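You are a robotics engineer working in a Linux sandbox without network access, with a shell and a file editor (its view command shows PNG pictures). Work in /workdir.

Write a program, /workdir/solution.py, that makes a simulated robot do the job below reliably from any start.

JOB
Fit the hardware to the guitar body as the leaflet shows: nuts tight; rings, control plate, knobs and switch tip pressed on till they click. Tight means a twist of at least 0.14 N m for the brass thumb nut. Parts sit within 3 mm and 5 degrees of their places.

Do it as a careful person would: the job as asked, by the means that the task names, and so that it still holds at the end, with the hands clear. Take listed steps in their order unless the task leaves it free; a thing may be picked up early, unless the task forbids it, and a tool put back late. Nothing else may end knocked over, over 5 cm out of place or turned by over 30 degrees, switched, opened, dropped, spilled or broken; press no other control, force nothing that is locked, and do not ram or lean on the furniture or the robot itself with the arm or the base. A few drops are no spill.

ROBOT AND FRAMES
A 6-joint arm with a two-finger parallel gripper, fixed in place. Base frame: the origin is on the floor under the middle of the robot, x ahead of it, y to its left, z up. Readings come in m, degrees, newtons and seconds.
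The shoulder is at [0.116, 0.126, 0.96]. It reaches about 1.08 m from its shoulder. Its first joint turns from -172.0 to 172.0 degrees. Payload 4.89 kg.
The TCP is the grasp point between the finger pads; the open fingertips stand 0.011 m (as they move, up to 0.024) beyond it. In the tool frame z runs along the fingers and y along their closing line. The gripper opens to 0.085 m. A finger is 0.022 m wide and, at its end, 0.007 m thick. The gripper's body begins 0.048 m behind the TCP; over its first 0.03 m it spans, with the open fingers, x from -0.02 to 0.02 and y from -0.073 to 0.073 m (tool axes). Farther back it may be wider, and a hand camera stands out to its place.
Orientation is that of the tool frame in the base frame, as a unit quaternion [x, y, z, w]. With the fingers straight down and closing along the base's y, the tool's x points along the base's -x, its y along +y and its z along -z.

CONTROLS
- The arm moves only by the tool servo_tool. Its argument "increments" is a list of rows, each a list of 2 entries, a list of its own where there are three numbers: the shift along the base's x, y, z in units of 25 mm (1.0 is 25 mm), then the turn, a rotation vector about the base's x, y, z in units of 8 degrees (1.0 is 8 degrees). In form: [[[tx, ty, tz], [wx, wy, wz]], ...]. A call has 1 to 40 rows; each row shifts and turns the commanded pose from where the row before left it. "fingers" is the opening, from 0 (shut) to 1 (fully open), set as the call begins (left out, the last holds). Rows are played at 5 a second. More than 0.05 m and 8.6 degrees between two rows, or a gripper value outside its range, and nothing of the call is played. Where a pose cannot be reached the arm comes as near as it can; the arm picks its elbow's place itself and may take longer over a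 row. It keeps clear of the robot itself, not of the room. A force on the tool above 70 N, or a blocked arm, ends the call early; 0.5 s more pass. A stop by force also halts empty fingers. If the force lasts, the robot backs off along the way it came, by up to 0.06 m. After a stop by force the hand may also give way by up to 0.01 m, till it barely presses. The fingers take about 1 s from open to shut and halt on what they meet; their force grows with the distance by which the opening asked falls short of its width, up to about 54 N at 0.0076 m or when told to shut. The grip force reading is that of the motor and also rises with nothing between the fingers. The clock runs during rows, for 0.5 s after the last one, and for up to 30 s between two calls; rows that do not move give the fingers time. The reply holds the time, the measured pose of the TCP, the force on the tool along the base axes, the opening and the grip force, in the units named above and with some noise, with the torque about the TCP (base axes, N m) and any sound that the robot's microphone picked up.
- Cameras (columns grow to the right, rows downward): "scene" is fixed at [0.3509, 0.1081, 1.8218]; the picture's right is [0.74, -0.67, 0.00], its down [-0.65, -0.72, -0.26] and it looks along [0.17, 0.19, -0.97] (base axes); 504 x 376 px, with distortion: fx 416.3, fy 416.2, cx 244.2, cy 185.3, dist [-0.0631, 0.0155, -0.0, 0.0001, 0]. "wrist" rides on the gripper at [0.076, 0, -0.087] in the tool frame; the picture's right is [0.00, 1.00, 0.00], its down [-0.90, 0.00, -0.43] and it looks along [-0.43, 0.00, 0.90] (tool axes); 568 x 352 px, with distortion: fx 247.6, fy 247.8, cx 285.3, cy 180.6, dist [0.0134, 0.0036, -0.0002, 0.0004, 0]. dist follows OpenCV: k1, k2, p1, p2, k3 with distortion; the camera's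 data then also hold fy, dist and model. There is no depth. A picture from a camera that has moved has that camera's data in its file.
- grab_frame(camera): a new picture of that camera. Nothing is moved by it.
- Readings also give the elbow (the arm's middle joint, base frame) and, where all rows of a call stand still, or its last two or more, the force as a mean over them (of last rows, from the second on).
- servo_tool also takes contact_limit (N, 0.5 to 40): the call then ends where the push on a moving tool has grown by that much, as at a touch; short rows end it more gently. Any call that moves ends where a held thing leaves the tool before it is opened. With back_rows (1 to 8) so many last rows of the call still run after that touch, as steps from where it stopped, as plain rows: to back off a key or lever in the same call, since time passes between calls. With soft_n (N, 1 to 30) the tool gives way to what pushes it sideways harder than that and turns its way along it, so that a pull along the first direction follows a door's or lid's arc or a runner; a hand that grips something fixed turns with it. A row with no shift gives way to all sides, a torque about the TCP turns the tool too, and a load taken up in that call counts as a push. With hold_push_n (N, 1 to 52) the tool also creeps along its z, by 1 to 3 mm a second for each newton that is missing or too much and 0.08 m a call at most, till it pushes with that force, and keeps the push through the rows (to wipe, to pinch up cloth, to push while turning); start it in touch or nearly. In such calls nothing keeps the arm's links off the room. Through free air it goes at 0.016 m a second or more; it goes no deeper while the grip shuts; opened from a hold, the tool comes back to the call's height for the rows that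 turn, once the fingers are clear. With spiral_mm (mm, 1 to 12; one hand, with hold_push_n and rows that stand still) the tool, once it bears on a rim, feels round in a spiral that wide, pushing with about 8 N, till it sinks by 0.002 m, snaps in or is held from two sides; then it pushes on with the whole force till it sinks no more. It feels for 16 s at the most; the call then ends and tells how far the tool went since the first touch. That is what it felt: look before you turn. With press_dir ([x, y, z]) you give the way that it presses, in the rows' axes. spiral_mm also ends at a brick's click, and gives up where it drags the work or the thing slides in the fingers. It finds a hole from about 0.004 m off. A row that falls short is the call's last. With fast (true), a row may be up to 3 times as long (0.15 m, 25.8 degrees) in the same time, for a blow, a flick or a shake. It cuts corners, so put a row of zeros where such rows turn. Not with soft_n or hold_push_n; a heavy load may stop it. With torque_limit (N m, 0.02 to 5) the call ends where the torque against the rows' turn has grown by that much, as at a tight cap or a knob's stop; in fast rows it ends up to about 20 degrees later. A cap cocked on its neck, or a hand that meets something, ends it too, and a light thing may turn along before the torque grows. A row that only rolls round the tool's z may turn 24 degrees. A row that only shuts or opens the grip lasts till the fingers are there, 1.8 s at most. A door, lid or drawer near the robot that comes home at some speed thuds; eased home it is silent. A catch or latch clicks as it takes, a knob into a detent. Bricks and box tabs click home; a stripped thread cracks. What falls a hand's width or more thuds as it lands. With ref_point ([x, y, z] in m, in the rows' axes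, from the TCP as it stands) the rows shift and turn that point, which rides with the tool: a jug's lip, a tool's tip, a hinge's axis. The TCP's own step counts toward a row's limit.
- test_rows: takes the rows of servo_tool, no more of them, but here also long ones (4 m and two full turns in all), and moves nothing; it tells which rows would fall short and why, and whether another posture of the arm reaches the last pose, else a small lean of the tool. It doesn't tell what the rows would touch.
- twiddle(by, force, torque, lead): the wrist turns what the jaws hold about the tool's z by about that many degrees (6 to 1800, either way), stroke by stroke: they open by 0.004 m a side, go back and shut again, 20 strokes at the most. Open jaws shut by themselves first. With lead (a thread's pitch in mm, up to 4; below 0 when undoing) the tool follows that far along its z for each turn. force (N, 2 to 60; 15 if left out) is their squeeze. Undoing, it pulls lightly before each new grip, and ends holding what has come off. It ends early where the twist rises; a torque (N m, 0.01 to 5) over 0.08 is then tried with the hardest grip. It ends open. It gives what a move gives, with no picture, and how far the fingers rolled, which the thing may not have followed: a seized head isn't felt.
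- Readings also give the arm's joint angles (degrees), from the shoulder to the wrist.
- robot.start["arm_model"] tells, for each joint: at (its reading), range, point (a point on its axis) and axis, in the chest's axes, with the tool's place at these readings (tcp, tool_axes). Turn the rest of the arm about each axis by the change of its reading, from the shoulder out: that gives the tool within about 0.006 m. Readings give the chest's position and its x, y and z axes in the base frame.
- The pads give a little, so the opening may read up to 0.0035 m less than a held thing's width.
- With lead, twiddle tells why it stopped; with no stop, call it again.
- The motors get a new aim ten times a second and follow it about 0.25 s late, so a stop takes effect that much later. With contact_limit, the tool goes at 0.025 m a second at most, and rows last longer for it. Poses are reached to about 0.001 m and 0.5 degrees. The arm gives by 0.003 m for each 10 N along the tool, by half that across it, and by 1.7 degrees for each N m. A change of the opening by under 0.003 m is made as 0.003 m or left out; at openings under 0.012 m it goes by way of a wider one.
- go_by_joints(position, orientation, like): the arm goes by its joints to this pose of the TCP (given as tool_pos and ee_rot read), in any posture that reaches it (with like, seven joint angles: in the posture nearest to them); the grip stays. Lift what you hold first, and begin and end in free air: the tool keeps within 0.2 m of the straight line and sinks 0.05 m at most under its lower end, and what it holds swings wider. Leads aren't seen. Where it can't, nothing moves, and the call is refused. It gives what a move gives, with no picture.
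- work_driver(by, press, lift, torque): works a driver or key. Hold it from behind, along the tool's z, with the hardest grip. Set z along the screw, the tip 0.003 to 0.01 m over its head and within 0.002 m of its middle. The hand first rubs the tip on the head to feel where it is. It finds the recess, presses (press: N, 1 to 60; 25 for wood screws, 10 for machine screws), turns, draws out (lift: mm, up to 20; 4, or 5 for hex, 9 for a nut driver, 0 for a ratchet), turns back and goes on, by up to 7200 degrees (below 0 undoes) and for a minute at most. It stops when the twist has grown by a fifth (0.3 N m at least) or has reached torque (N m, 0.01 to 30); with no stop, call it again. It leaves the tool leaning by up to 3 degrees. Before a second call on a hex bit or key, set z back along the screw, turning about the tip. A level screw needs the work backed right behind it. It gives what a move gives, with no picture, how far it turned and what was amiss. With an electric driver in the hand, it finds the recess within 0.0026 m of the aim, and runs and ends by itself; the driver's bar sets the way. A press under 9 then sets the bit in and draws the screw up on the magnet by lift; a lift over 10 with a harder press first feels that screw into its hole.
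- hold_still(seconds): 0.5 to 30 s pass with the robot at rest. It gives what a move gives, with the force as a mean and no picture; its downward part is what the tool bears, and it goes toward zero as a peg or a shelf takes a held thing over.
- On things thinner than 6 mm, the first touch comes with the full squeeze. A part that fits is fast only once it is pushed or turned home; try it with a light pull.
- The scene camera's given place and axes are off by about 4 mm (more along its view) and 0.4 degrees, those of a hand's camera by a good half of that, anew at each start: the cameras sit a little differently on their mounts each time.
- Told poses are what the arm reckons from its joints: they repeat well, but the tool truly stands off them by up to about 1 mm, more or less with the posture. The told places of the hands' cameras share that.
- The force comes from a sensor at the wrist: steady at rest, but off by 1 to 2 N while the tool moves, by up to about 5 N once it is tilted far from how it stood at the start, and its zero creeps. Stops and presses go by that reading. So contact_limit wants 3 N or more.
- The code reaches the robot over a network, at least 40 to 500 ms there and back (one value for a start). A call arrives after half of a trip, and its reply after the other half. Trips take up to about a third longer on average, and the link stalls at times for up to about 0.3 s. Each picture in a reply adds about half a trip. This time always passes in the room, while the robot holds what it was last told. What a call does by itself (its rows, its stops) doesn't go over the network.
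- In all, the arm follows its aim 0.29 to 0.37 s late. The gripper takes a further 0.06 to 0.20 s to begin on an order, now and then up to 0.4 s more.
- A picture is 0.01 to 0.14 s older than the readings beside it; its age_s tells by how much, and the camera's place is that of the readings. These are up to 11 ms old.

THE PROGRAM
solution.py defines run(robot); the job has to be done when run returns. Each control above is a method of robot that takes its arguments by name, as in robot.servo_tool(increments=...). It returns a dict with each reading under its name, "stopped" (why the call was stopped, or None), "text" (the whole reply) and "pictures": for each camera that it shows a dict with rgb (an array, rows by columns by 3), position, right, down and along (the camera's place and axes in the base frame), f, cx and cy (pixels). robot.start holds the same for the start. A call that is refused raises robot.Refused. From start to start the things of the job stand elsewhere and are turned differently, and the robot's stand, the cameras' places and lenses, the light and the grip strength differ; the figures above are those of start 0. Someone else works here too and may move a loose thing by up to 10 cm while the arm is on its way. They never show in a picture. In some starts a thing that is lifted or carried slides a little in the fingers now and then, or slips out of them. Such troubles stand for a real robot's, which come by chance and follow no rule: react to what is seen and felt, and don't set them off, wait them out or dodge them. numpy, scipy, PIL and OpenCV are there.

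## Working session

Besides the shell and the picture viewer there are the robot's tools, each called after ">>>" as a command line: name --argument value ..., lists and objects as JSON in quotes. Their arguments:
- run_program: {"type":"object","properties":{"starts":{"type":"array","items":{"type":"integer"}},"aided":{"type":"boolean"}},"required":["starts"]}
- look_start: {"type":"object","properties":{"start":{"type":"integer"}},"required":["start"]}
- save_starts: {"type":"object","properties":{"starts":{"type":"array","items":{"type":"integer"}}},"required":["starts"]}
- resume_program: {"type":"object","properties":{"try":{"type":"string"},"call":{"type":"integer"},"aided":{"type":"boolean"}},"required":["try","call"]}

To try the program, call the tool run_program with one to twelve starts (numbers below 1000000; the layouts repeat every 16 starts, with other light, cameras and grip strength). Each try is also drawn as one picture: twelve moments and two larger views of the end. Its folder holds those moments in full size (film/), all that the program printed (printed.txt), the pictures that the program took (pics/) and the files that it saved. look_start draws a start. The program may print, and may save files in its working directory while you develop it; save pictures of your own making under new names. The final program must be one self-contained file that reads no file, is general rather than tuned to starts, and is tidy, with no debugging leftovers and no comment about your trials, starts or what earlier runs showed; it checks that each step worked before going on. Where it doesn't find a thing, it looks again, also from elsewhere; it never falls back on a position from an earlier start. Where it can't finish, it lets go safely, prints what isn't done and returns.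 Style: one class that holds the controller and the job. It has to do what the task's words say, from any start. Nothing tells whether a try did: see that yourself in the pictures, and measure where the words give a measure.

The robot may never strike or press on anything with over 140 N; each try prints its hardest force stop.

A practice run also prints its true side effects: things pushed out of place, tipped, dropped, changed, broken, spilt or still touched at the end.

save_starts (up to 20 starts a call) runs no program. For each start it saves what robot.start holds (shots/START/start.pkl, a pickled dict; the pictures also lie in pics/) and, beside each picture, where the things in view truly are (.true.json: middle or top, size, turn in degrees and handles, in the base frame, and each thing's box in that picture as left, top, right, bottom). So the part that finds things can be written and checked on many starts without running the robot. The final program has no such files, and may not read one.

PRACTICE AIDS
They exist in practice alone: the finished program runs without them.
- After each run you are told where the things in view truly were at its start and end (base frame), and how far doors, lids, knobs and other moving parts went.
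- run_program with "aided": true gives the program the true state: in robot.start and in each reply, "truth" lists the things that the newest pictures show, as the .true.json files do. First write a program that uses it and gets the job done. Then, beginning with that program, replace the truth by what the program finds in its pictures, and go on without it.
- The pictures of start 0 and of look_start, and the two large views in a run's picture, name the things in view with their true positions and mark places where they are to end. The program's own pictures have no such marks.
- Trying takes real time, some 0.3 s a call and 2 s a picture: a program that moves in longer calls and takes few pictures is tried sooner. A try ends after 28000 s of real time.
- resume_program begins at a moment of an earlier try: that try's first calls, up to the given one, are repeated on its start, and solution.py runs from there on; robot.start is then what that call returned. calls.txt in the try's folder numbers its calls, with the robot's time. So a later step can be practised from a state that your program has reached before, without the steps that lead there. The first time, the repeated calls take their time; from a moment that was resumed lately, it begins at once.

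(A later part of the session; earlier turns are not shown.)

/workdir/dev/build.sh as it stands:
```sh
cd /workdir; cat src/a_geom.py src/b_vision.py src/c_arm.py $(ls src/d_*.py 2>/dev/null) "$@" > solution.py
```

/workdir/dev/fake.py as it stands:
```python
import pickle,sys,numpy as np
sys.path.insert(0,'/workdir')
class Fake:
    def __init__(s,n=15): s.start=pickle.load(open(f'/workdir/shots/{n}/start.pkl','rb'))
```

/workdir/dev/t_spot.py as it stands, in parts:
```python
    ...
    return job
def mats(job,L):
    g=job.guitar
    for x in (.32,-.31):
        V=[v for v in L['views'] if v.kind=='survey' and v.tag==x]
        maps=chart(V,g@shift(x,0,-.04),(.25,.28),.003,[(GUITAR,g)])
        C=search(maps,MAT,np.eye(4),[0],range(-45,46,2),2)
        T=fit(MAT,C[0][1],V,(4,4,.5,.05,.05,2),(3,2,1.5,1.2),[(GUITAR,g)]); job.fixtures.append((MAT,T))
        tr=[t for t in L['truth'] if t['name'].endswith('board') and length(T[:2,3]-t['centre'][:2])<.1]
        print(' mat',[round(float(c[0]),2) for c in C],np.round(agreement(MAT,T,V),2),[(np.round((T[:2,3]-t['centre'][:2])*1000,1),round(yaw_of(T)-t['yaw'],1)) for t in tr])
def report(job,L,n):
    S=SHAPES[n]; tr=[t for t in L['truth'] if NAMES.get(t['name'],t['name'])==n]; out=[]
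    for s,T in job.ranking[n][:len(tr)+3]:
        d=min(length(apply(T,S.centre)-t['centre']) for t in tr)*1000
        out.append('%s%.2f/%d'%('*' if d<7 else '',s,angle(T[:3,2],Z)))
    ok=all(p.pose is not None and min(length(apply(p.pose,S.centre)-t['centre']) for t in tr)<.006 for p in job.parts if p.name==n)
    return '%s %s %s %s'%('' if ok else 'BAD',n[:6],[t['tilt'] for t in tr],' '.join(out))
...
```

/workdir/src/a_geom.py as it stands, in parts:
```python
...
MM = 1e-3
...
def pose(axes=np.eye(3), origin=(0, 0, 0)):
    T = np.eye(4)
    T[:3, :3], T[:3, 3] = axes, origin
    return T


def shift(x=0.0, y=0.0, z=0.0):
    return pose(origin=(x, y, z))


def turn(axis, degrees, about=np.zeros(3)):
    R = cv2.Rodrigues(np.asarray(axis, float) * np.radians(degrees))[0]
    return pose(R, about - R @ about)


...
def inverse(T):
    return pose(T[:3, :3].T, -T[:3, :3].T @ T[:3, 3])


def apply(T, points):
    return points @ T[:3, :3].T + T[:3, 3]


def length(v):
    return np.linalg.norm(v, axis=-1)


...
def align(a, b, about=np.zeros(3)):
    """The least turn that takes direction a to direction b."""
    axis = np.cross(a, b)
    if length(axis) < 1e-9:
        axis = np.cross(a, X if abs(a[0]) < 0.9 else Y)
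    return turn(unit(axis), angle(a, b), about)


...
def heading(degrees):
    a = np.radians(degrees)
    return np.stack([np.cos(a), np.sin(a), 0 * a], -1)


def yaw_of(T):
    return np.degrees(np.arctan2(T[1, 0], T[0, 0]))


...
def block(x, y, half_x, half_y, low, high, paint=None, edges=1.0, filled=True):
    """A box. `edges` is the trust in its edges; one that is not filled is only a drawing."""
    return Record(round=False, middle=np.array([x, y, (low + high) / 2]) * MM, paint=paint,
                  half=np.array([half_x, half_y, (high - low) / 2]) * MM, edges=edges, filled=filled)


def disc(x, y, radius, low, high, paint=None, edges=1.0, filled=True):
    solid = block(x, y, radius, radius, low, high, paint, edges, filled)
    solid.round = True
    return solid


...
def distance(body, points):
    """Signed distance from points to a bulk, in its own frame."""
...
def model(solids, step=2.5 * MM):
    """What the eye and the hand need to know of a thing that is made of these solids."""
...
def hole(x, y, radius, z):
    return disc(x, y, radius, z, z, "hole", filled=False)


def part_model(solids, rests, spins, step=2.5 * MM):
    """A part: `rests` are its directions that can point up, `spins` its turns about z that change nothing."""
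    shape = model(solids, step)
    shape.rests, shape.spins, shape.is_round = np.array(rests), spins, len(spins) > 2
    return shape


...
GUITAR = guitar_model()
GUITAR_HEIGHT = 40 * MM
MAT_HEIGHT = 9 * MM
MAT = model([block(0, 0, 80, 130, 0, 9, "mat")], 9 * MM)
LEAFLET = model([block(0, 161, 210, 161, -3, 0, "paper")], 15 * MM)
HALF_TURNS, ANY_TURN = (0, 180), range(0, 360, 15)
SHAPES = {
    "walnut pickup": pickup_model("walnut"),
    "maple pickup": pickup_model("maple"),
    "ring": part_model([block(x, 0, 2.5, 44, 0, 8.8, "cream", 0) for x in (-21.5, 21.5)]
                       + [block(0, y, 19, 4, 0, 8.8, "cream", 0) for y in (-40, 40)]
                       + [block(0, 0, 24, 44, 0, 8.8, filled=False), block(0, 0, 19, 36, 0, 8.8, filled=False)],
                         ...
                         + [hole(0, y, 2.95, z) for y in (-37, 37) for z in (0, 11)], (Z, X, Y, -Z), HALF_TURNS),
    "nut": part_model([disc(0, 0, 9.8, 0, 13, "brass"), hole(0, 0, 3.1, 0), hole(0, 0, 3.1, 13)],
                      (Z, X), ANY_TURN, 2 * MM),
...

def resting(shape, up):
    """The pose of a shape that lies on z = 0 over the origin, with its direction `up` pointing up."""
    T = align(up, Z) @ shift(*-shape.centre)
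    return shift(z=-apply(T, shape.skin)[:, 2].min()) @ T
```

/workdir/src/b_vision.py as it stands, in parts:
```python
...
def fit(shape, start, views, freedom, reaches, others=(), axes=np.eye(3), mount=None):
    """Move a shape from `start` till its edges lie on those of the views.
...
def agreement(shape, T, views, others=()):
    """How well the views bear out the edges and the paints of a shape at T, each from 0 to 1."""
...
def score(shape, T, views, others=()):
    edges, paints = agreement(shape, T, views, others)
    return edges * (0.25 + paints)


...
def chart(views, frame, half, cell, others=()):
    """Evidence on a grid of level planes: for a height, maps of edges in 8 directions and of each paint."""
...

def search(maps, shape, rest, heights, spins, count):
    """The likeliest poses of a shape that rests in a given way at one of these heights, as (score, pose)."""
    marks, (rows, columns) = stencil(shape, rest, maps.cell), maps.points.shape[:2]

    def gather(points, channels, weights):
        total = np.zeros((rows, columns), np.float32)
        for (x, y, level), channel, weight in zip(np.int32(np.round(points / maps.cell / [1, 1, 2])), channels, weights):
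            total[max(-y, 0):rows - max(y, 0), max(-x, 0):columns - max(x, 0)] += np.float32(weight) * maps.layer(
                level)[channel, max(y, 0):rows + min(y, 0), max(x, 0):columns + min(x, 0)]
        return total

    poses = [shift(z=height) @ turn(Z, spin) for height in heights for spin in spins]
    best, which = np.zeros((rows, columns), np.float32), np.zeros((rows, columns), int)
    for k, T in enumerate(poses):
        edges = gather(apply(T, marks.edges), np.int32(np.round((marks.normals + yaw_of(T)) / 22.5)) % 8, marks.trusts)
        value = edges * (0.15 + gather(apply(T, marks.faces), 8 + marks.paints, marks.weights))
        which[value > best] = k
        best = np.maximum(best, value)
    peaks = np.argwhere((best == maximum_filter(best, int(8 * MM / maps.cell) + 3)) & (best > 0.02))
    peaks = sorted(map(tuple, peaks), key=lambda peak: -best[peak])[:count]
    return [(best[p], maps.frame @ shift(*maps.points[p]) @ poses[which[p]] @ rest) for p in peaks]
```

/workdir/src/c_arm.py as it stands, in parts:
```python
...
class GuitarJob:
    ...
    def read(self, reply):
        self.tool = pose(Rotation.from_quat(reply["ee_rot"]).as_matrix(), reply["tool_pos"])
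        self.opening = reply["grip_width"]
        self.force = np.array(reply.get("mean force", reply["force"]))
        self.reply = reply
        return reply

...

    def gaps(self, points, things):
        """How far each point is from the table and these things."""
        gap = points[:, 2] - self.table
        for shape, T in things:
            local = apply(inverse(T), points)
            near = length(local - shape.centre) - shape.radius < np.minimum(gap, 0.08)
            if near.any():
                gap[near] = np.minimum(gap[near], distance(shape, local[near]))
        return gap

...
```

```bash
cd /workdir; python3 - <<'E'
s=open('src/a_geom.py').read()
a=s.index('    "nut": part_model('); b=s.index('}\n\n\ndef resting')
s=s[:a]+'''    "nut": part_model([disc(0, 0, 5.5, 0, 3, edges=0.7), disc(0, 0, 9.55, 3, 13, "brass"),
                       hole(0, 0, 3.1, 0), hole(0, 0, 3.1, 13)], (Z, X, -Z), ANY_TURN, 2 * MM),
    "knob": part_model([disc(0, 0, 9.4, 0, 16, "walnut"), disc(0, 0, 9, 16, 16, "maple", 0, False),
                        hole(0, 0, 3, 0)], (Z, X, -Z), ANY_TURN, 2 * MM),
    "switch tip": part_model([disc(0, 0, 6.1, 0, 16.5, "cream"), disc(0, 0, 4, 16.5, 18.7, "cream", 0.5),
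                              hole(0, 0, 2, 0)], (X, Z, -Z), ANY_TURN, 1.5 * MM),
'''+s[b:]
s=s.replace('''LEAFLET = model([block(0, 161, 210, 161, -3, 0, "paper")], 15 * MM)''','''LEAFLET = model([block(0, 161, 210, 161, -3, 0, "paper")], 15 * MM)
LEAFLET_FOOT = model([block(0, 96, 212, 98, 0, 20)], 0.1)
LEAFLET_LEAN = turn(X, 55)''')
open('src/a_geom.py','w').write(s)
s=open('src/b_vision.py').read()
s=s.replace('''def search(maps, shape, rest, heights, spins, count):
    """The likeliest poses of a shape that rests in a given way at one of these heights, as (score, pose)."""''','''def search(maps, shape, rest, floors, spins, count):
    """The likeliest poses of a shape that rests in a given way; `floors` maps heights to where they are."""''')
s=s.replace("poses = [shift(z=height) @ turn(Z, spin) for height in heights for spin in spins]","poses = [shift(z=height) @ turn(Z, spin) for height in floors if np.any(floors[height]) for spin in spins]")
s=s.replace("        value = edges * (0.15 + gather(apply(T, marks.faces), 8 + marks.paints, marks.weights))","        value = edges * (0.15 + gather(apply(T, marks.faces), 8 + marks.paints, marks.weights)) * floors[T[2, 3]]")
s=s.replace("return [(best[p], maps.frame @ shift(*maps.points[p]) @ poses[which[p]] @ rest) for p in peaks]","return [maps.frame @ shift(*maps.points[p]) @ poses[which[p]] @ rest for p in peaks]")
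open('src/b_vision.py','w').write(s)
E
cat > src/d_find.py <<'E'

    # ---- finding the parts

    def settle(self, shape, guess, views, propped=True):
        """The best (score, pose) of a part near a guess: level on what is under it, or propped on an edge."""
        centre = apply(guess, shape.centre)
        things = [(other, T) for other, T in self.things()
                  if distance(other, apply(inverse(T), centre[None]))[0] < shape.radius + 0.04]
        axes = np.vstack([guess[:3, :3].T, -guess[:3, :3].T])
        level = align(axes[np.argmax(axes[:, 2])], Z, centre) @ guess
        if shape.is_round and abs(guess[2, 2]) < 0.7:
            level = align(guess[:3, 2], guess[:3, 2] * [1, 1, 0], centre) @ guess
        lowest = apply(level, shape.skin)[:, 2].min() - self.table
        starts = [(shift(z=height - lowest) @ level, (4, 4, 0.15, 0.05, 0.05, 6), 0.0)
                  for height in FLOORS if abs(height - lowest) < 0.015]
        if propped:
            floor = 0 if lowest < 0.03 else GUITAR_HEIGHT
            for side in heading(np.arange(4) * 90 + np.degrees(np.arctan2(*axes[np.argmin(abs(axes[:, 2]))][1::-1]))):
                slope = np.degrees(np.arctan2(MAT_HEIGHT, 0.8 * np.ptp(apply(level, shape.skin) @ side)))
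                T = turn(np.cross(side, Z), min(slope, 25), centre) @ level
                T[2, 3] += self.table + floor - apply(T, shape.skin)[:, 2].min()
                if self.gaps(apply(T, shape.skin), things, -1.0).min() < 5 * MM:
                    starts.append((T, (4, 4, 2, 10, 10, 6), 0.04))
        best = (0.0, guess)
        for start, freedom, doubt in starts:
            T = fit(shape, start, views, freedom, (4, 3, 2, 1.5, 1.2), things)
            points = apply(T, shape.skin)
            amiss = abs(self.gaps(points, things).min())
            if doubt:
                amiss = max(amiss, self.gaps(points, things, -1.0).min())
            value = score(shape, T, views, things) - doubt - 60 * max(amiss - 1.5 * MM, 0)
            best = max(best, (value, T), key=lambda trial: trial[0])
        return best

    def spot(self, parts, views, middle, half, cell=1.5 * MM):
        """Look for these parts in the views, within a rectangle of the table that is square to the guitar."""
        frame = pose(self.guitar[:3, :3], [*middle[:2], self.table])
        maps = chart(views, frame, half, cell, self.fixtures[:1] + [(GUITAR, self.guitar)])
        grid = apply(frame, maps.points[::2, ::2])
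        for name, shape in SHAPES.items():
            wanted = [part for part in parts if part.name == name]
            if not wanted:
                continue
            floors, found = {}, []
            for height in FLOORS:
                above, under = (self.gaps(grid.reshape(-1, 3) + (height + z) * Z, self.things()) for z in (7 * MM, 0))
                floor = np.float32((above > 2 * MM) & (under < 7 * MM)).reshape(grid.shape[:2])
                floors[height] = cv2.resize(floor, maps.points.shape[1::-1])
            for up, doubt in zip(shape.rests, (0.0, 0.02, 0.1, 0.1)):
                if sum(value > 0.6 - doubt for value, _ in found) >= len(wanted):
                    break
                spins = np.arange(0, 180 if up[2] and len(shape.spins) == 2 else 360, min(15, 0.17 / shape.radius))
                spins = [0] if shape.is_round and up[2] else spins
                trials = [self.settle(shape, T, views, propped=False)
                          for T in search(maps, shape, resting(shape, up), floors, spins, 2 + len(wanted))]
                for _, T in sorted(trials, key=lambda trial: -trial[0])[:1 + len(wanted)]:
                    value, T = self.settle(shape, T, views)
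                    found.append((value - doubt, T))
            found.sort(key=lambda trial: -trial[0])
            self.ranking = getattr(self, "ranking", {}); self.ranking[name] = found
            for value, T in found:
                if wanted and value > 0.2 and self.gaps(apply(T, shape.centre[None]), self.things())[0] > 2 * MM:
                    wanted.pop().pose = T

    def find_fixture(self, shape, rest, views, x, y, cell):
        """Find a mat or the leaflet near its usual place beside the guitar."""
        things = [(GUITAR, self.guitar)]
        maps = chart(views, self.guitar @ shift(x, y, -GUITAR_HEIGHT), (0.33, 0.33), cell, things)
        near = np.float32(length(maps.points) < 0.13)
        trials = [fit(shape, T, views, (5, 5, 0.1, 0.03, 0.03, 2), (4, 3, 2, 1.5), things)
                  for T in search(maps, shape, rest, {0.0: near}, range(-44, 45, 2), 3)]
        return max(trials, key=lambda T: score(shape, T, views, things))
E
python3 - <<'E'
s=open('/workdir/src/c_arm.py').read()
s=s.replace('''    def gaps(self, points, things):
        """How far each point is from the table and these things."""
        gap = points[:, 2] - self.table
''','''    def gaps(self, points, things, table=None):
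        """How far each point is from these things and the table."""
        gap = points[:, 2] - (table or self.table)
''')
open('/workdir/src/c_arm.py','w').write(s)
s=open('/workdir/src/a_geom.py').read()
s=s.replace("MAT_HEIGHT = 9 * MM\n","MAT_HEIGHT = 9 * MM\nFLOORS = (0.0, MAT_HEIGHT, GUITAR_HEIGHT)\n")
open('/workdir/src/a_geom.py','w').write(s)
s=open('/workdir/dev/t_spot.py').read()
a=s.index('def mats'); b=s.index('def report')
s=s[:a]+'''def mats(job,L):
    V=[v for v in L['views'] if v.kind in('survey','cal')]
    T=job.find_fixture(LEAFLET,LEAFLET_LEAN,V,0,.2,.006); job.fixtures=[(LEAFLET,T),(LEAFLET_FOOT,T@inverse(LEAFLET_LEAN))]
    out=['leaflet',np.round(apply(inverse(job.guitar),T[:3,3])*1000),round(yaw_of(T),1),np.round(agreement(LEAFLET,T,V),2)]
    for x in (.32,-.31):
        V=[v for v in L['views'] if v.kind=='survey' and v.tag==x]
        T=job.find_fixture(MAT,np.eye(4),V,x,0,.003); job.fixtures.append((MAT,T))
        tr=[t for t in L['truth'] if t['name'].endswith('board') and length(T[:2,3]-t['centre'][:2])<.1]
        out+=[np.round(apply(inverse(job.guitar),T[:3,3])*1000),round(yaw_of(T)),np.round(agreement(MAT,T,V),2),*[np.round((T[:2,3]-t['centre'][:2])*1000,1) for t in tr]]
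    print(' mat',*out)
'''+s[b:]
s=s.replace("[:len(tr)+3]","[:len(tr)+2]")
open('/workdir/dev/t_spot.py','w').write(s)
E
bash dev/build.sh; cd dev; export OMP_NUM_THREADS=1 OPENBLAS_NUM_THREADS=1; timeout 560 python3 t_spot.py 0 1 2 3 4 5 6 7 > o1.txt 2>&1 & timeout 560 python3 t_spot.py 8 9 10 11 12 13 14 15 > o2.txt 2>&1; wait; cat o1.txt o2.txt
```

```text
 mat leaflet [ 48. 211. -40.] -45.7 [0.47 0.62] [329. -53. -40.] -43 [0.5  0.69] [-0.4  0.7] [-299.   47.  -40.] -42 [0.54 0.74]
0 t 55  walnut [0] *0.74/0 0.23/0 | maple  [0] *0.46/0 *0.38/178 0.29/104 | ring [0, 0] *0.90/0 *0.85/0 0.16/0 | contro [0] *0.74/0 0.34/0 | tailpi [0] *0.52/0 0.27/90 0.19/0 | bridge [0] *0.64/0 0.44/0 | nut [0, 0] *0.57/0 *0.54/0 *0.19/89 0.19/89 | knob [0, 0] *0.52/0 *0.42/0 0.15/0 *0.13/179 | switch [90] *0.52/89 *0.14/0 0.04/89
 mat leaflet [ -2. 230. -40.] -42.2 [0.44 0.51] [302.  22. -40.] -46 [0.54 0.65] [0.9 1.4] [-303.    1.  -40.] -52 [0.51 0.65]
1 t 47  walnut [13] *0.56/15 0.23/0 0.22/98 | maple  [0] *0.61/0 0.19/0 | ring [0, 0] *0.93/0 *0.90/0 0.23/0 | contro [0] *0.75/0 0.37/0 | tailpi [0] *0.70/0 0.41/0 | bridge [9] *0.58/9 0.34/9 0.16/90 | nut [0, 0] *0.70/0 *0.55/0 *0.22/89 *0.19/89 | knob [0, 0] *0.53/0 *0.42/0 0.21/117 0.17/90 | switch [90] *0.29/89 0.13/90 *0.11/0
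 mat leaflet [  6. 202. -40.] -51.0 [0.51 0.59] [307.  -0. -40.] -47 [0.58 0.68] [-310.   18.  -40.] -45 [0.49 0.72] [1.9 1.1]
2 t 43 BAD walnut [17] 0.38/0 0.22/13 *0.18/161 | maple  [0] *0.61/0 0.16/0 | ring [0, 0] *0.94/0 *0.87/0 0.14/0 | contro [0] *0.82/0 0.47/0 | tailpi [0] *0.67/0 0.13/0 | bridge [0] *0.60/0 0.37/0 | nut [0, 0] *0.59/0 *0.43/0 *0.30/179 *0.19/90 | knob [0, 0] *0.48/0 *0.44/0 0.15/0 0.14/89 | switch [90] *0.70/89 0.07/90
 mat leaflet [ 12. 171. -40.] -43.0 [0.42 0.5 ] [333. -55. -40.] -40 [0.42 0.66] [-327.  -47.  -40.] -45 [0.5  0.68] [0.6 0.4]
3 t 26  walnut [0] *0.70/0 0.14/0 | maple  [0] *0.51/0 0.21/0 0.12/89 | ring [0, 0] *0.92/0 *0.85/0 0.32/0 | contro [0] *0.80/0 0.40/0 | tailpi [0] *0.61/3 0.09/0 | bridge [0] *0.58/2 0.33/0 | nut [0, 0] *0.58/0 *0.38/0 *0.36/179 *0.25/89 | knob [0, 0] *0.46/0 *0.40/0 0.16/0 0.11/89 | switch [90] *0.73/89 0.14/90
 mat leaflet [ -5. 170. -40.] -41.0 [0.35 0.44] [312. -35. -40.] -45 [0.5  0.66] [-309.  -59.  -40.] -45 [0.5  0.67] [-0.8  1.1]
4 t 34  walnut [11] *0.70/11 0.27/0 | maple  [0] *0.57/0 0.43/90 *0.22/90 | ring [0, 0] *0.77/0 *0.77/0 0.00/0 | contro [0] *0.66/0 0.40/0 | tailpi [0] *0.69/0 0.41/0 | bridge [16] *0.40/16 *0.30/164 0.24/0 | nut [90, 0] *0.57/0 *0.39/90 *0.29/179 *0.25/89 | knob [0, 90] *0.53/0 *0.49/90 *0.17/179 0.15/0 | switch [90] *0.49/90 0.15/0 0.12/160
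 mat leaflet [ 43. 205. -40.] -44.0 [0.47 0.54] [310. -20. -40.] -45 [0.49 0.59] [ 0.2 -0.1] [-310.  -21.  -40.] -45 [0.54 0.67]
5 t 33  walnut [11] *0.61/11 *0.41/11 | maple  [0] *0.55/0 0.21/89 0.18/0 | ring [0, 0] *0.77/0 *0.73/0 0.17/0 | contro [0] *0.74/0 0.45/0 | tailpi [0] *0.67/0 0.40/0 | bridge [0] *0.57/0 0.35/0 *0.23/90 | nut [0, 0] *0.62/0 *0.45/0 *0.37/179 *0.23/179 | knob [90, 0] *0.56/0 *0.43/90 0.22/90 *0.17/179 | switch [90] *0.32/89 0.18/89 0.11/0
 mat leaflet [ 40. 226. -40.] -41.4 [0.44 0.61] [327. -10. -40.] -51 [0.54 0.58] [-299.   25.  -40.] -45 [0.56 0.7 ]
6 t 30  walnut [0] *0.65/0 0.20/0 | maple  [0] *0.59/0 0.20/0 | ring [0, 0] *0.90/0 *0.89/0 0.21/0 | contro [0] *0.60/0 0.36/0 | tailpi [0] *0.58/0 0.33/0 | bridge [90] *0.38/90 0.24/81 *0.22/179 | nut [0, 0] *0.69/0 *0.54/0 *0.22/89 0.17/0 | knob [0, 0] *0.48/0 *0.46/0 0.15/90 *0.12/179 | switch [90] *0.61/89 0.20/90
 mat leaflet [ 41. 240. -40.] -44.6 [0.41 0.41] [311.  34. -40.] -45 [0.52 0.55] [-307.   31.  -40.] -45 [0.48 0.68] [0.7 0.3]
7 t 33  walnut [0] *0.54/0 0.28/0 0.16/89 | maple  [0] *0.53/0 0.21/0 0.07/90 | ring [0, 0] *0.73/0 *0.68/0 0.19/0 | contro [0] *0.74/0 0.39/0 | tailpi [0] *0.56/0 0.25/89 0.24/0 | bridge [0] *0.60/0 0.39/0 | nut [0, 0] *0.62/0 *0.48/0 *0.30/179 *0.23/179 | knob [0, 0] *0.47/0 *0.42/0 0.11/0 *0.11/89 | switch [90] *0.49/90 *0.20/0 *0.15/0
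 mat leaflet [ -5. 202. -40.] -46.8 [0.4  0.61] [310. -20. -40.] -45 [0.6 0.6] [-310.  -22.  -40.] -45 [0.49 0.68]
8 t 53  walnut [11] *0.63/10 0.13/0 | maple  [0] *0.52/0 *0.42/90 *0.30/121 | ring [0, 0] *0.91/0 *0.90/0 0.27/0 | contro [0] *0.66/0 0.44/0 | tailpi [0] *0.61/0 0.16/0 | bridge [90] *0.36/89 *0.20/179 *0.19/0 | nut [0, 0] *0.54/0 *0.48/0 *0.33/179 *0.19/179 | knob [0, 0] *0.41/0 *0.40/0 0.28/76 0.23/104 | switch [90] *0.58/89 0.11/101
 mat leaflet [  1. 197. -40.] -48.9 [0.47 0.58] [288. -16. -40.] -42 [0.61 0.68] [-309.  -20.  -40.] -45 [0.48 0.71]
9 t 41  walnut [0] *0.61/0 0.27/0 | maple  [0] *0.63/0 0.25/0 | ring [0, 0] *0.90/0 *0.83/0 0.23/0 | contro [0] *0.79/0 0.44/0 | tailpi [0] *0.54/0 0.27/0 *0.19/90 | bridge [0] *0.69/0 0.43/0 | nut [0, 29] *0.53/0 *0.38/0 0.35/90 *0.29/179 | knob [0, 0] *0.53/0 *0.47/0 0.24/90 0.20/93 | switch [90] *0.58/89 *0.21/0 *0.19/0
 mat leaflet [-12. 199. -40.] -42.9 [0.51 0.59] [322. -21. -40.] -40 [0.52 0.62] [-310.  -21.  -40.] -45 [0.46 0.7 ]
10 t 41  walnut [0] *0.58/0 0.19/0 | maple  [0] *0.61/0 0.22/0 | ring [0, 0] *0.86/0 *0.74/0 0.15/0 | contro [0] *0.71/0 0.44/0 | tailpi [0] *0.60/0 0.32/0 | bridge [0] *0.63/0 0.39/0 |BAD nut [0, 90] *0.31/90 *0.18/0 0.15/0 0.14/0 | knob [0, 0] *0.50/0 *0.49/0 0.22/0 *0.15/89 | switch [90] *0.57/89 *0.15/0 0.00/0
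 mat leaflet [ 47. 194. -40.] -44.2 [0.45 0.54] [313. -10. -40.] -38 [0.47 0.62] [-310.  -22.  -40.] -45 [0.51 0.75]
11 t 35  walnut [13] *0.21/0 0.19/0 0.18/89 | maple  [0] *0.60/0 0.15/0 | ring [0, 0] *0.80/0 *0.73/0 0.19/0 | contro [0] *0.70/0 0.50/0 | tailpi [0] *0.48/0 0.27/0 0.21/90 | bridge [0] *0.55/0 0.35/0 0.12/90 | nut [0, 0] *0.52/0 *0.43/0 *0.26/179 *0.20/179 | knob [0, 0] *0.42/0 *0.37/0 0.16/67 0.15/89 | switch [90] *0.62/89 0.10/89
 mat leaflet [ 47. 243. -40.] -40.5 [0.55 0.46] [309.  65. -40.] -30 [0.53 0.66] [-1.2  0.4] [-300.    0.  -40.] -49 [0.35 0.66] [ 0.4 -1.1]
12 t 35 BAD walnut [7] 0.25/0 0.19/89 0.18/89 |BAD maple  [0] 0.13/0 0.10/89 0.10/90 | ring [0, 0] *0.82/0 *0.81/0 0.15/0 | contro [0] *0.75/0 0.39/0 | tailpi [0] *0.68/0 0.34/0 | bridge [0] *0.68/0 0.41/0 | nut [0, 0] *0.57/0 *0.45/0 *0.28/179 *0.23/179 | knob [0, 0] *0.47/0 *0.44/0 0.13/0 *0.10/179 | switch [90] *0.43/90 0.15/0 0.10/89
 mat leaflet [-11. 177. -40.] -49.7 [0.45 0.44] [310. -41. -40.] -45 [0.56 0.67] [-326.  -44.  -40.] -45 [0.44 0.69]
13 t 30  walnut [13] *0.50/15 0.25/11 0.22/90 | maple  [0] *0.52/0 0.19/0 0.15/89 | ring [0, 0] *0.78/0 *0.76/0 0.25/0 | contro [0] *0.70/0 0.36/0 | tailpi [0] *0.51/0 *0.27/90 0.19/0 | bridge [0] *0.69/0 0.45/0 | nut [0, 0] *0.48/0 *0.45/0 *0.27/179 *0.20/179 | knob [0, 0] *0.49/0 *0.47/0 0.23/0 0.16/75 | switch [90] *0.58/89 0.20/0 0.16/0
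 mat leaflet [ 43. 204. -40.] -43.6 [0.49 0.54] [292. -10. -40.] -47 [0.49 0.57] [1.1 0.4] [-309.  -23.  -40.] -45 [0.54 0.67]
14 t 30  walnut [11] *0.69/12 *0.58/9 | maple  [0] *0.53/0 0.35/89 *0.24/90 | ring [0, 0] *0.82/0 *0.77/0 0.15/0 | contro [0] *0.74/0 0.38/0 | tailpi [0] *0.67/0 0.17/0 | bridge [0] *0.64/0 0.38/0 | nut [0, 0] *0.64/0 *0.49/0 *0.38/179 0.31/89 | knob [0, 90] *0.49/0 *0.46/89 *0.17/179 0.16/0 | switch [90] *0.44/89 *0.22/0 0.10/179
 mat leaflet [ 24. 178. -40.] -48.9 [0.43 0.57] [328. -55. -40.] -52 [0.6 0.6] [-301.  -42.  -40.] -45 [0.51 0.69] [0.9 2. ]
15 t 27  walnut [0] *0.73/0 0.38/0 | maple  [0] *0.70/0 0.19/0 | ring [0, 0] *0.93/0 *0.88/0 0.21/0 | contro [0] *0.89/0 0.49/0 | tailpi [0] *0.68/0 0.29/0 | bridge [0] *0.79/0 0.49/0 | nut [0, 0] *0.61/0 *0.53/0 *0.26/89 *0.26/89 | knob [0, 0] *0.52/0 *0.50/0 *0.16/179 0.14/0 | switch [90] *0.41/89 0.16/22 0.08/89
```

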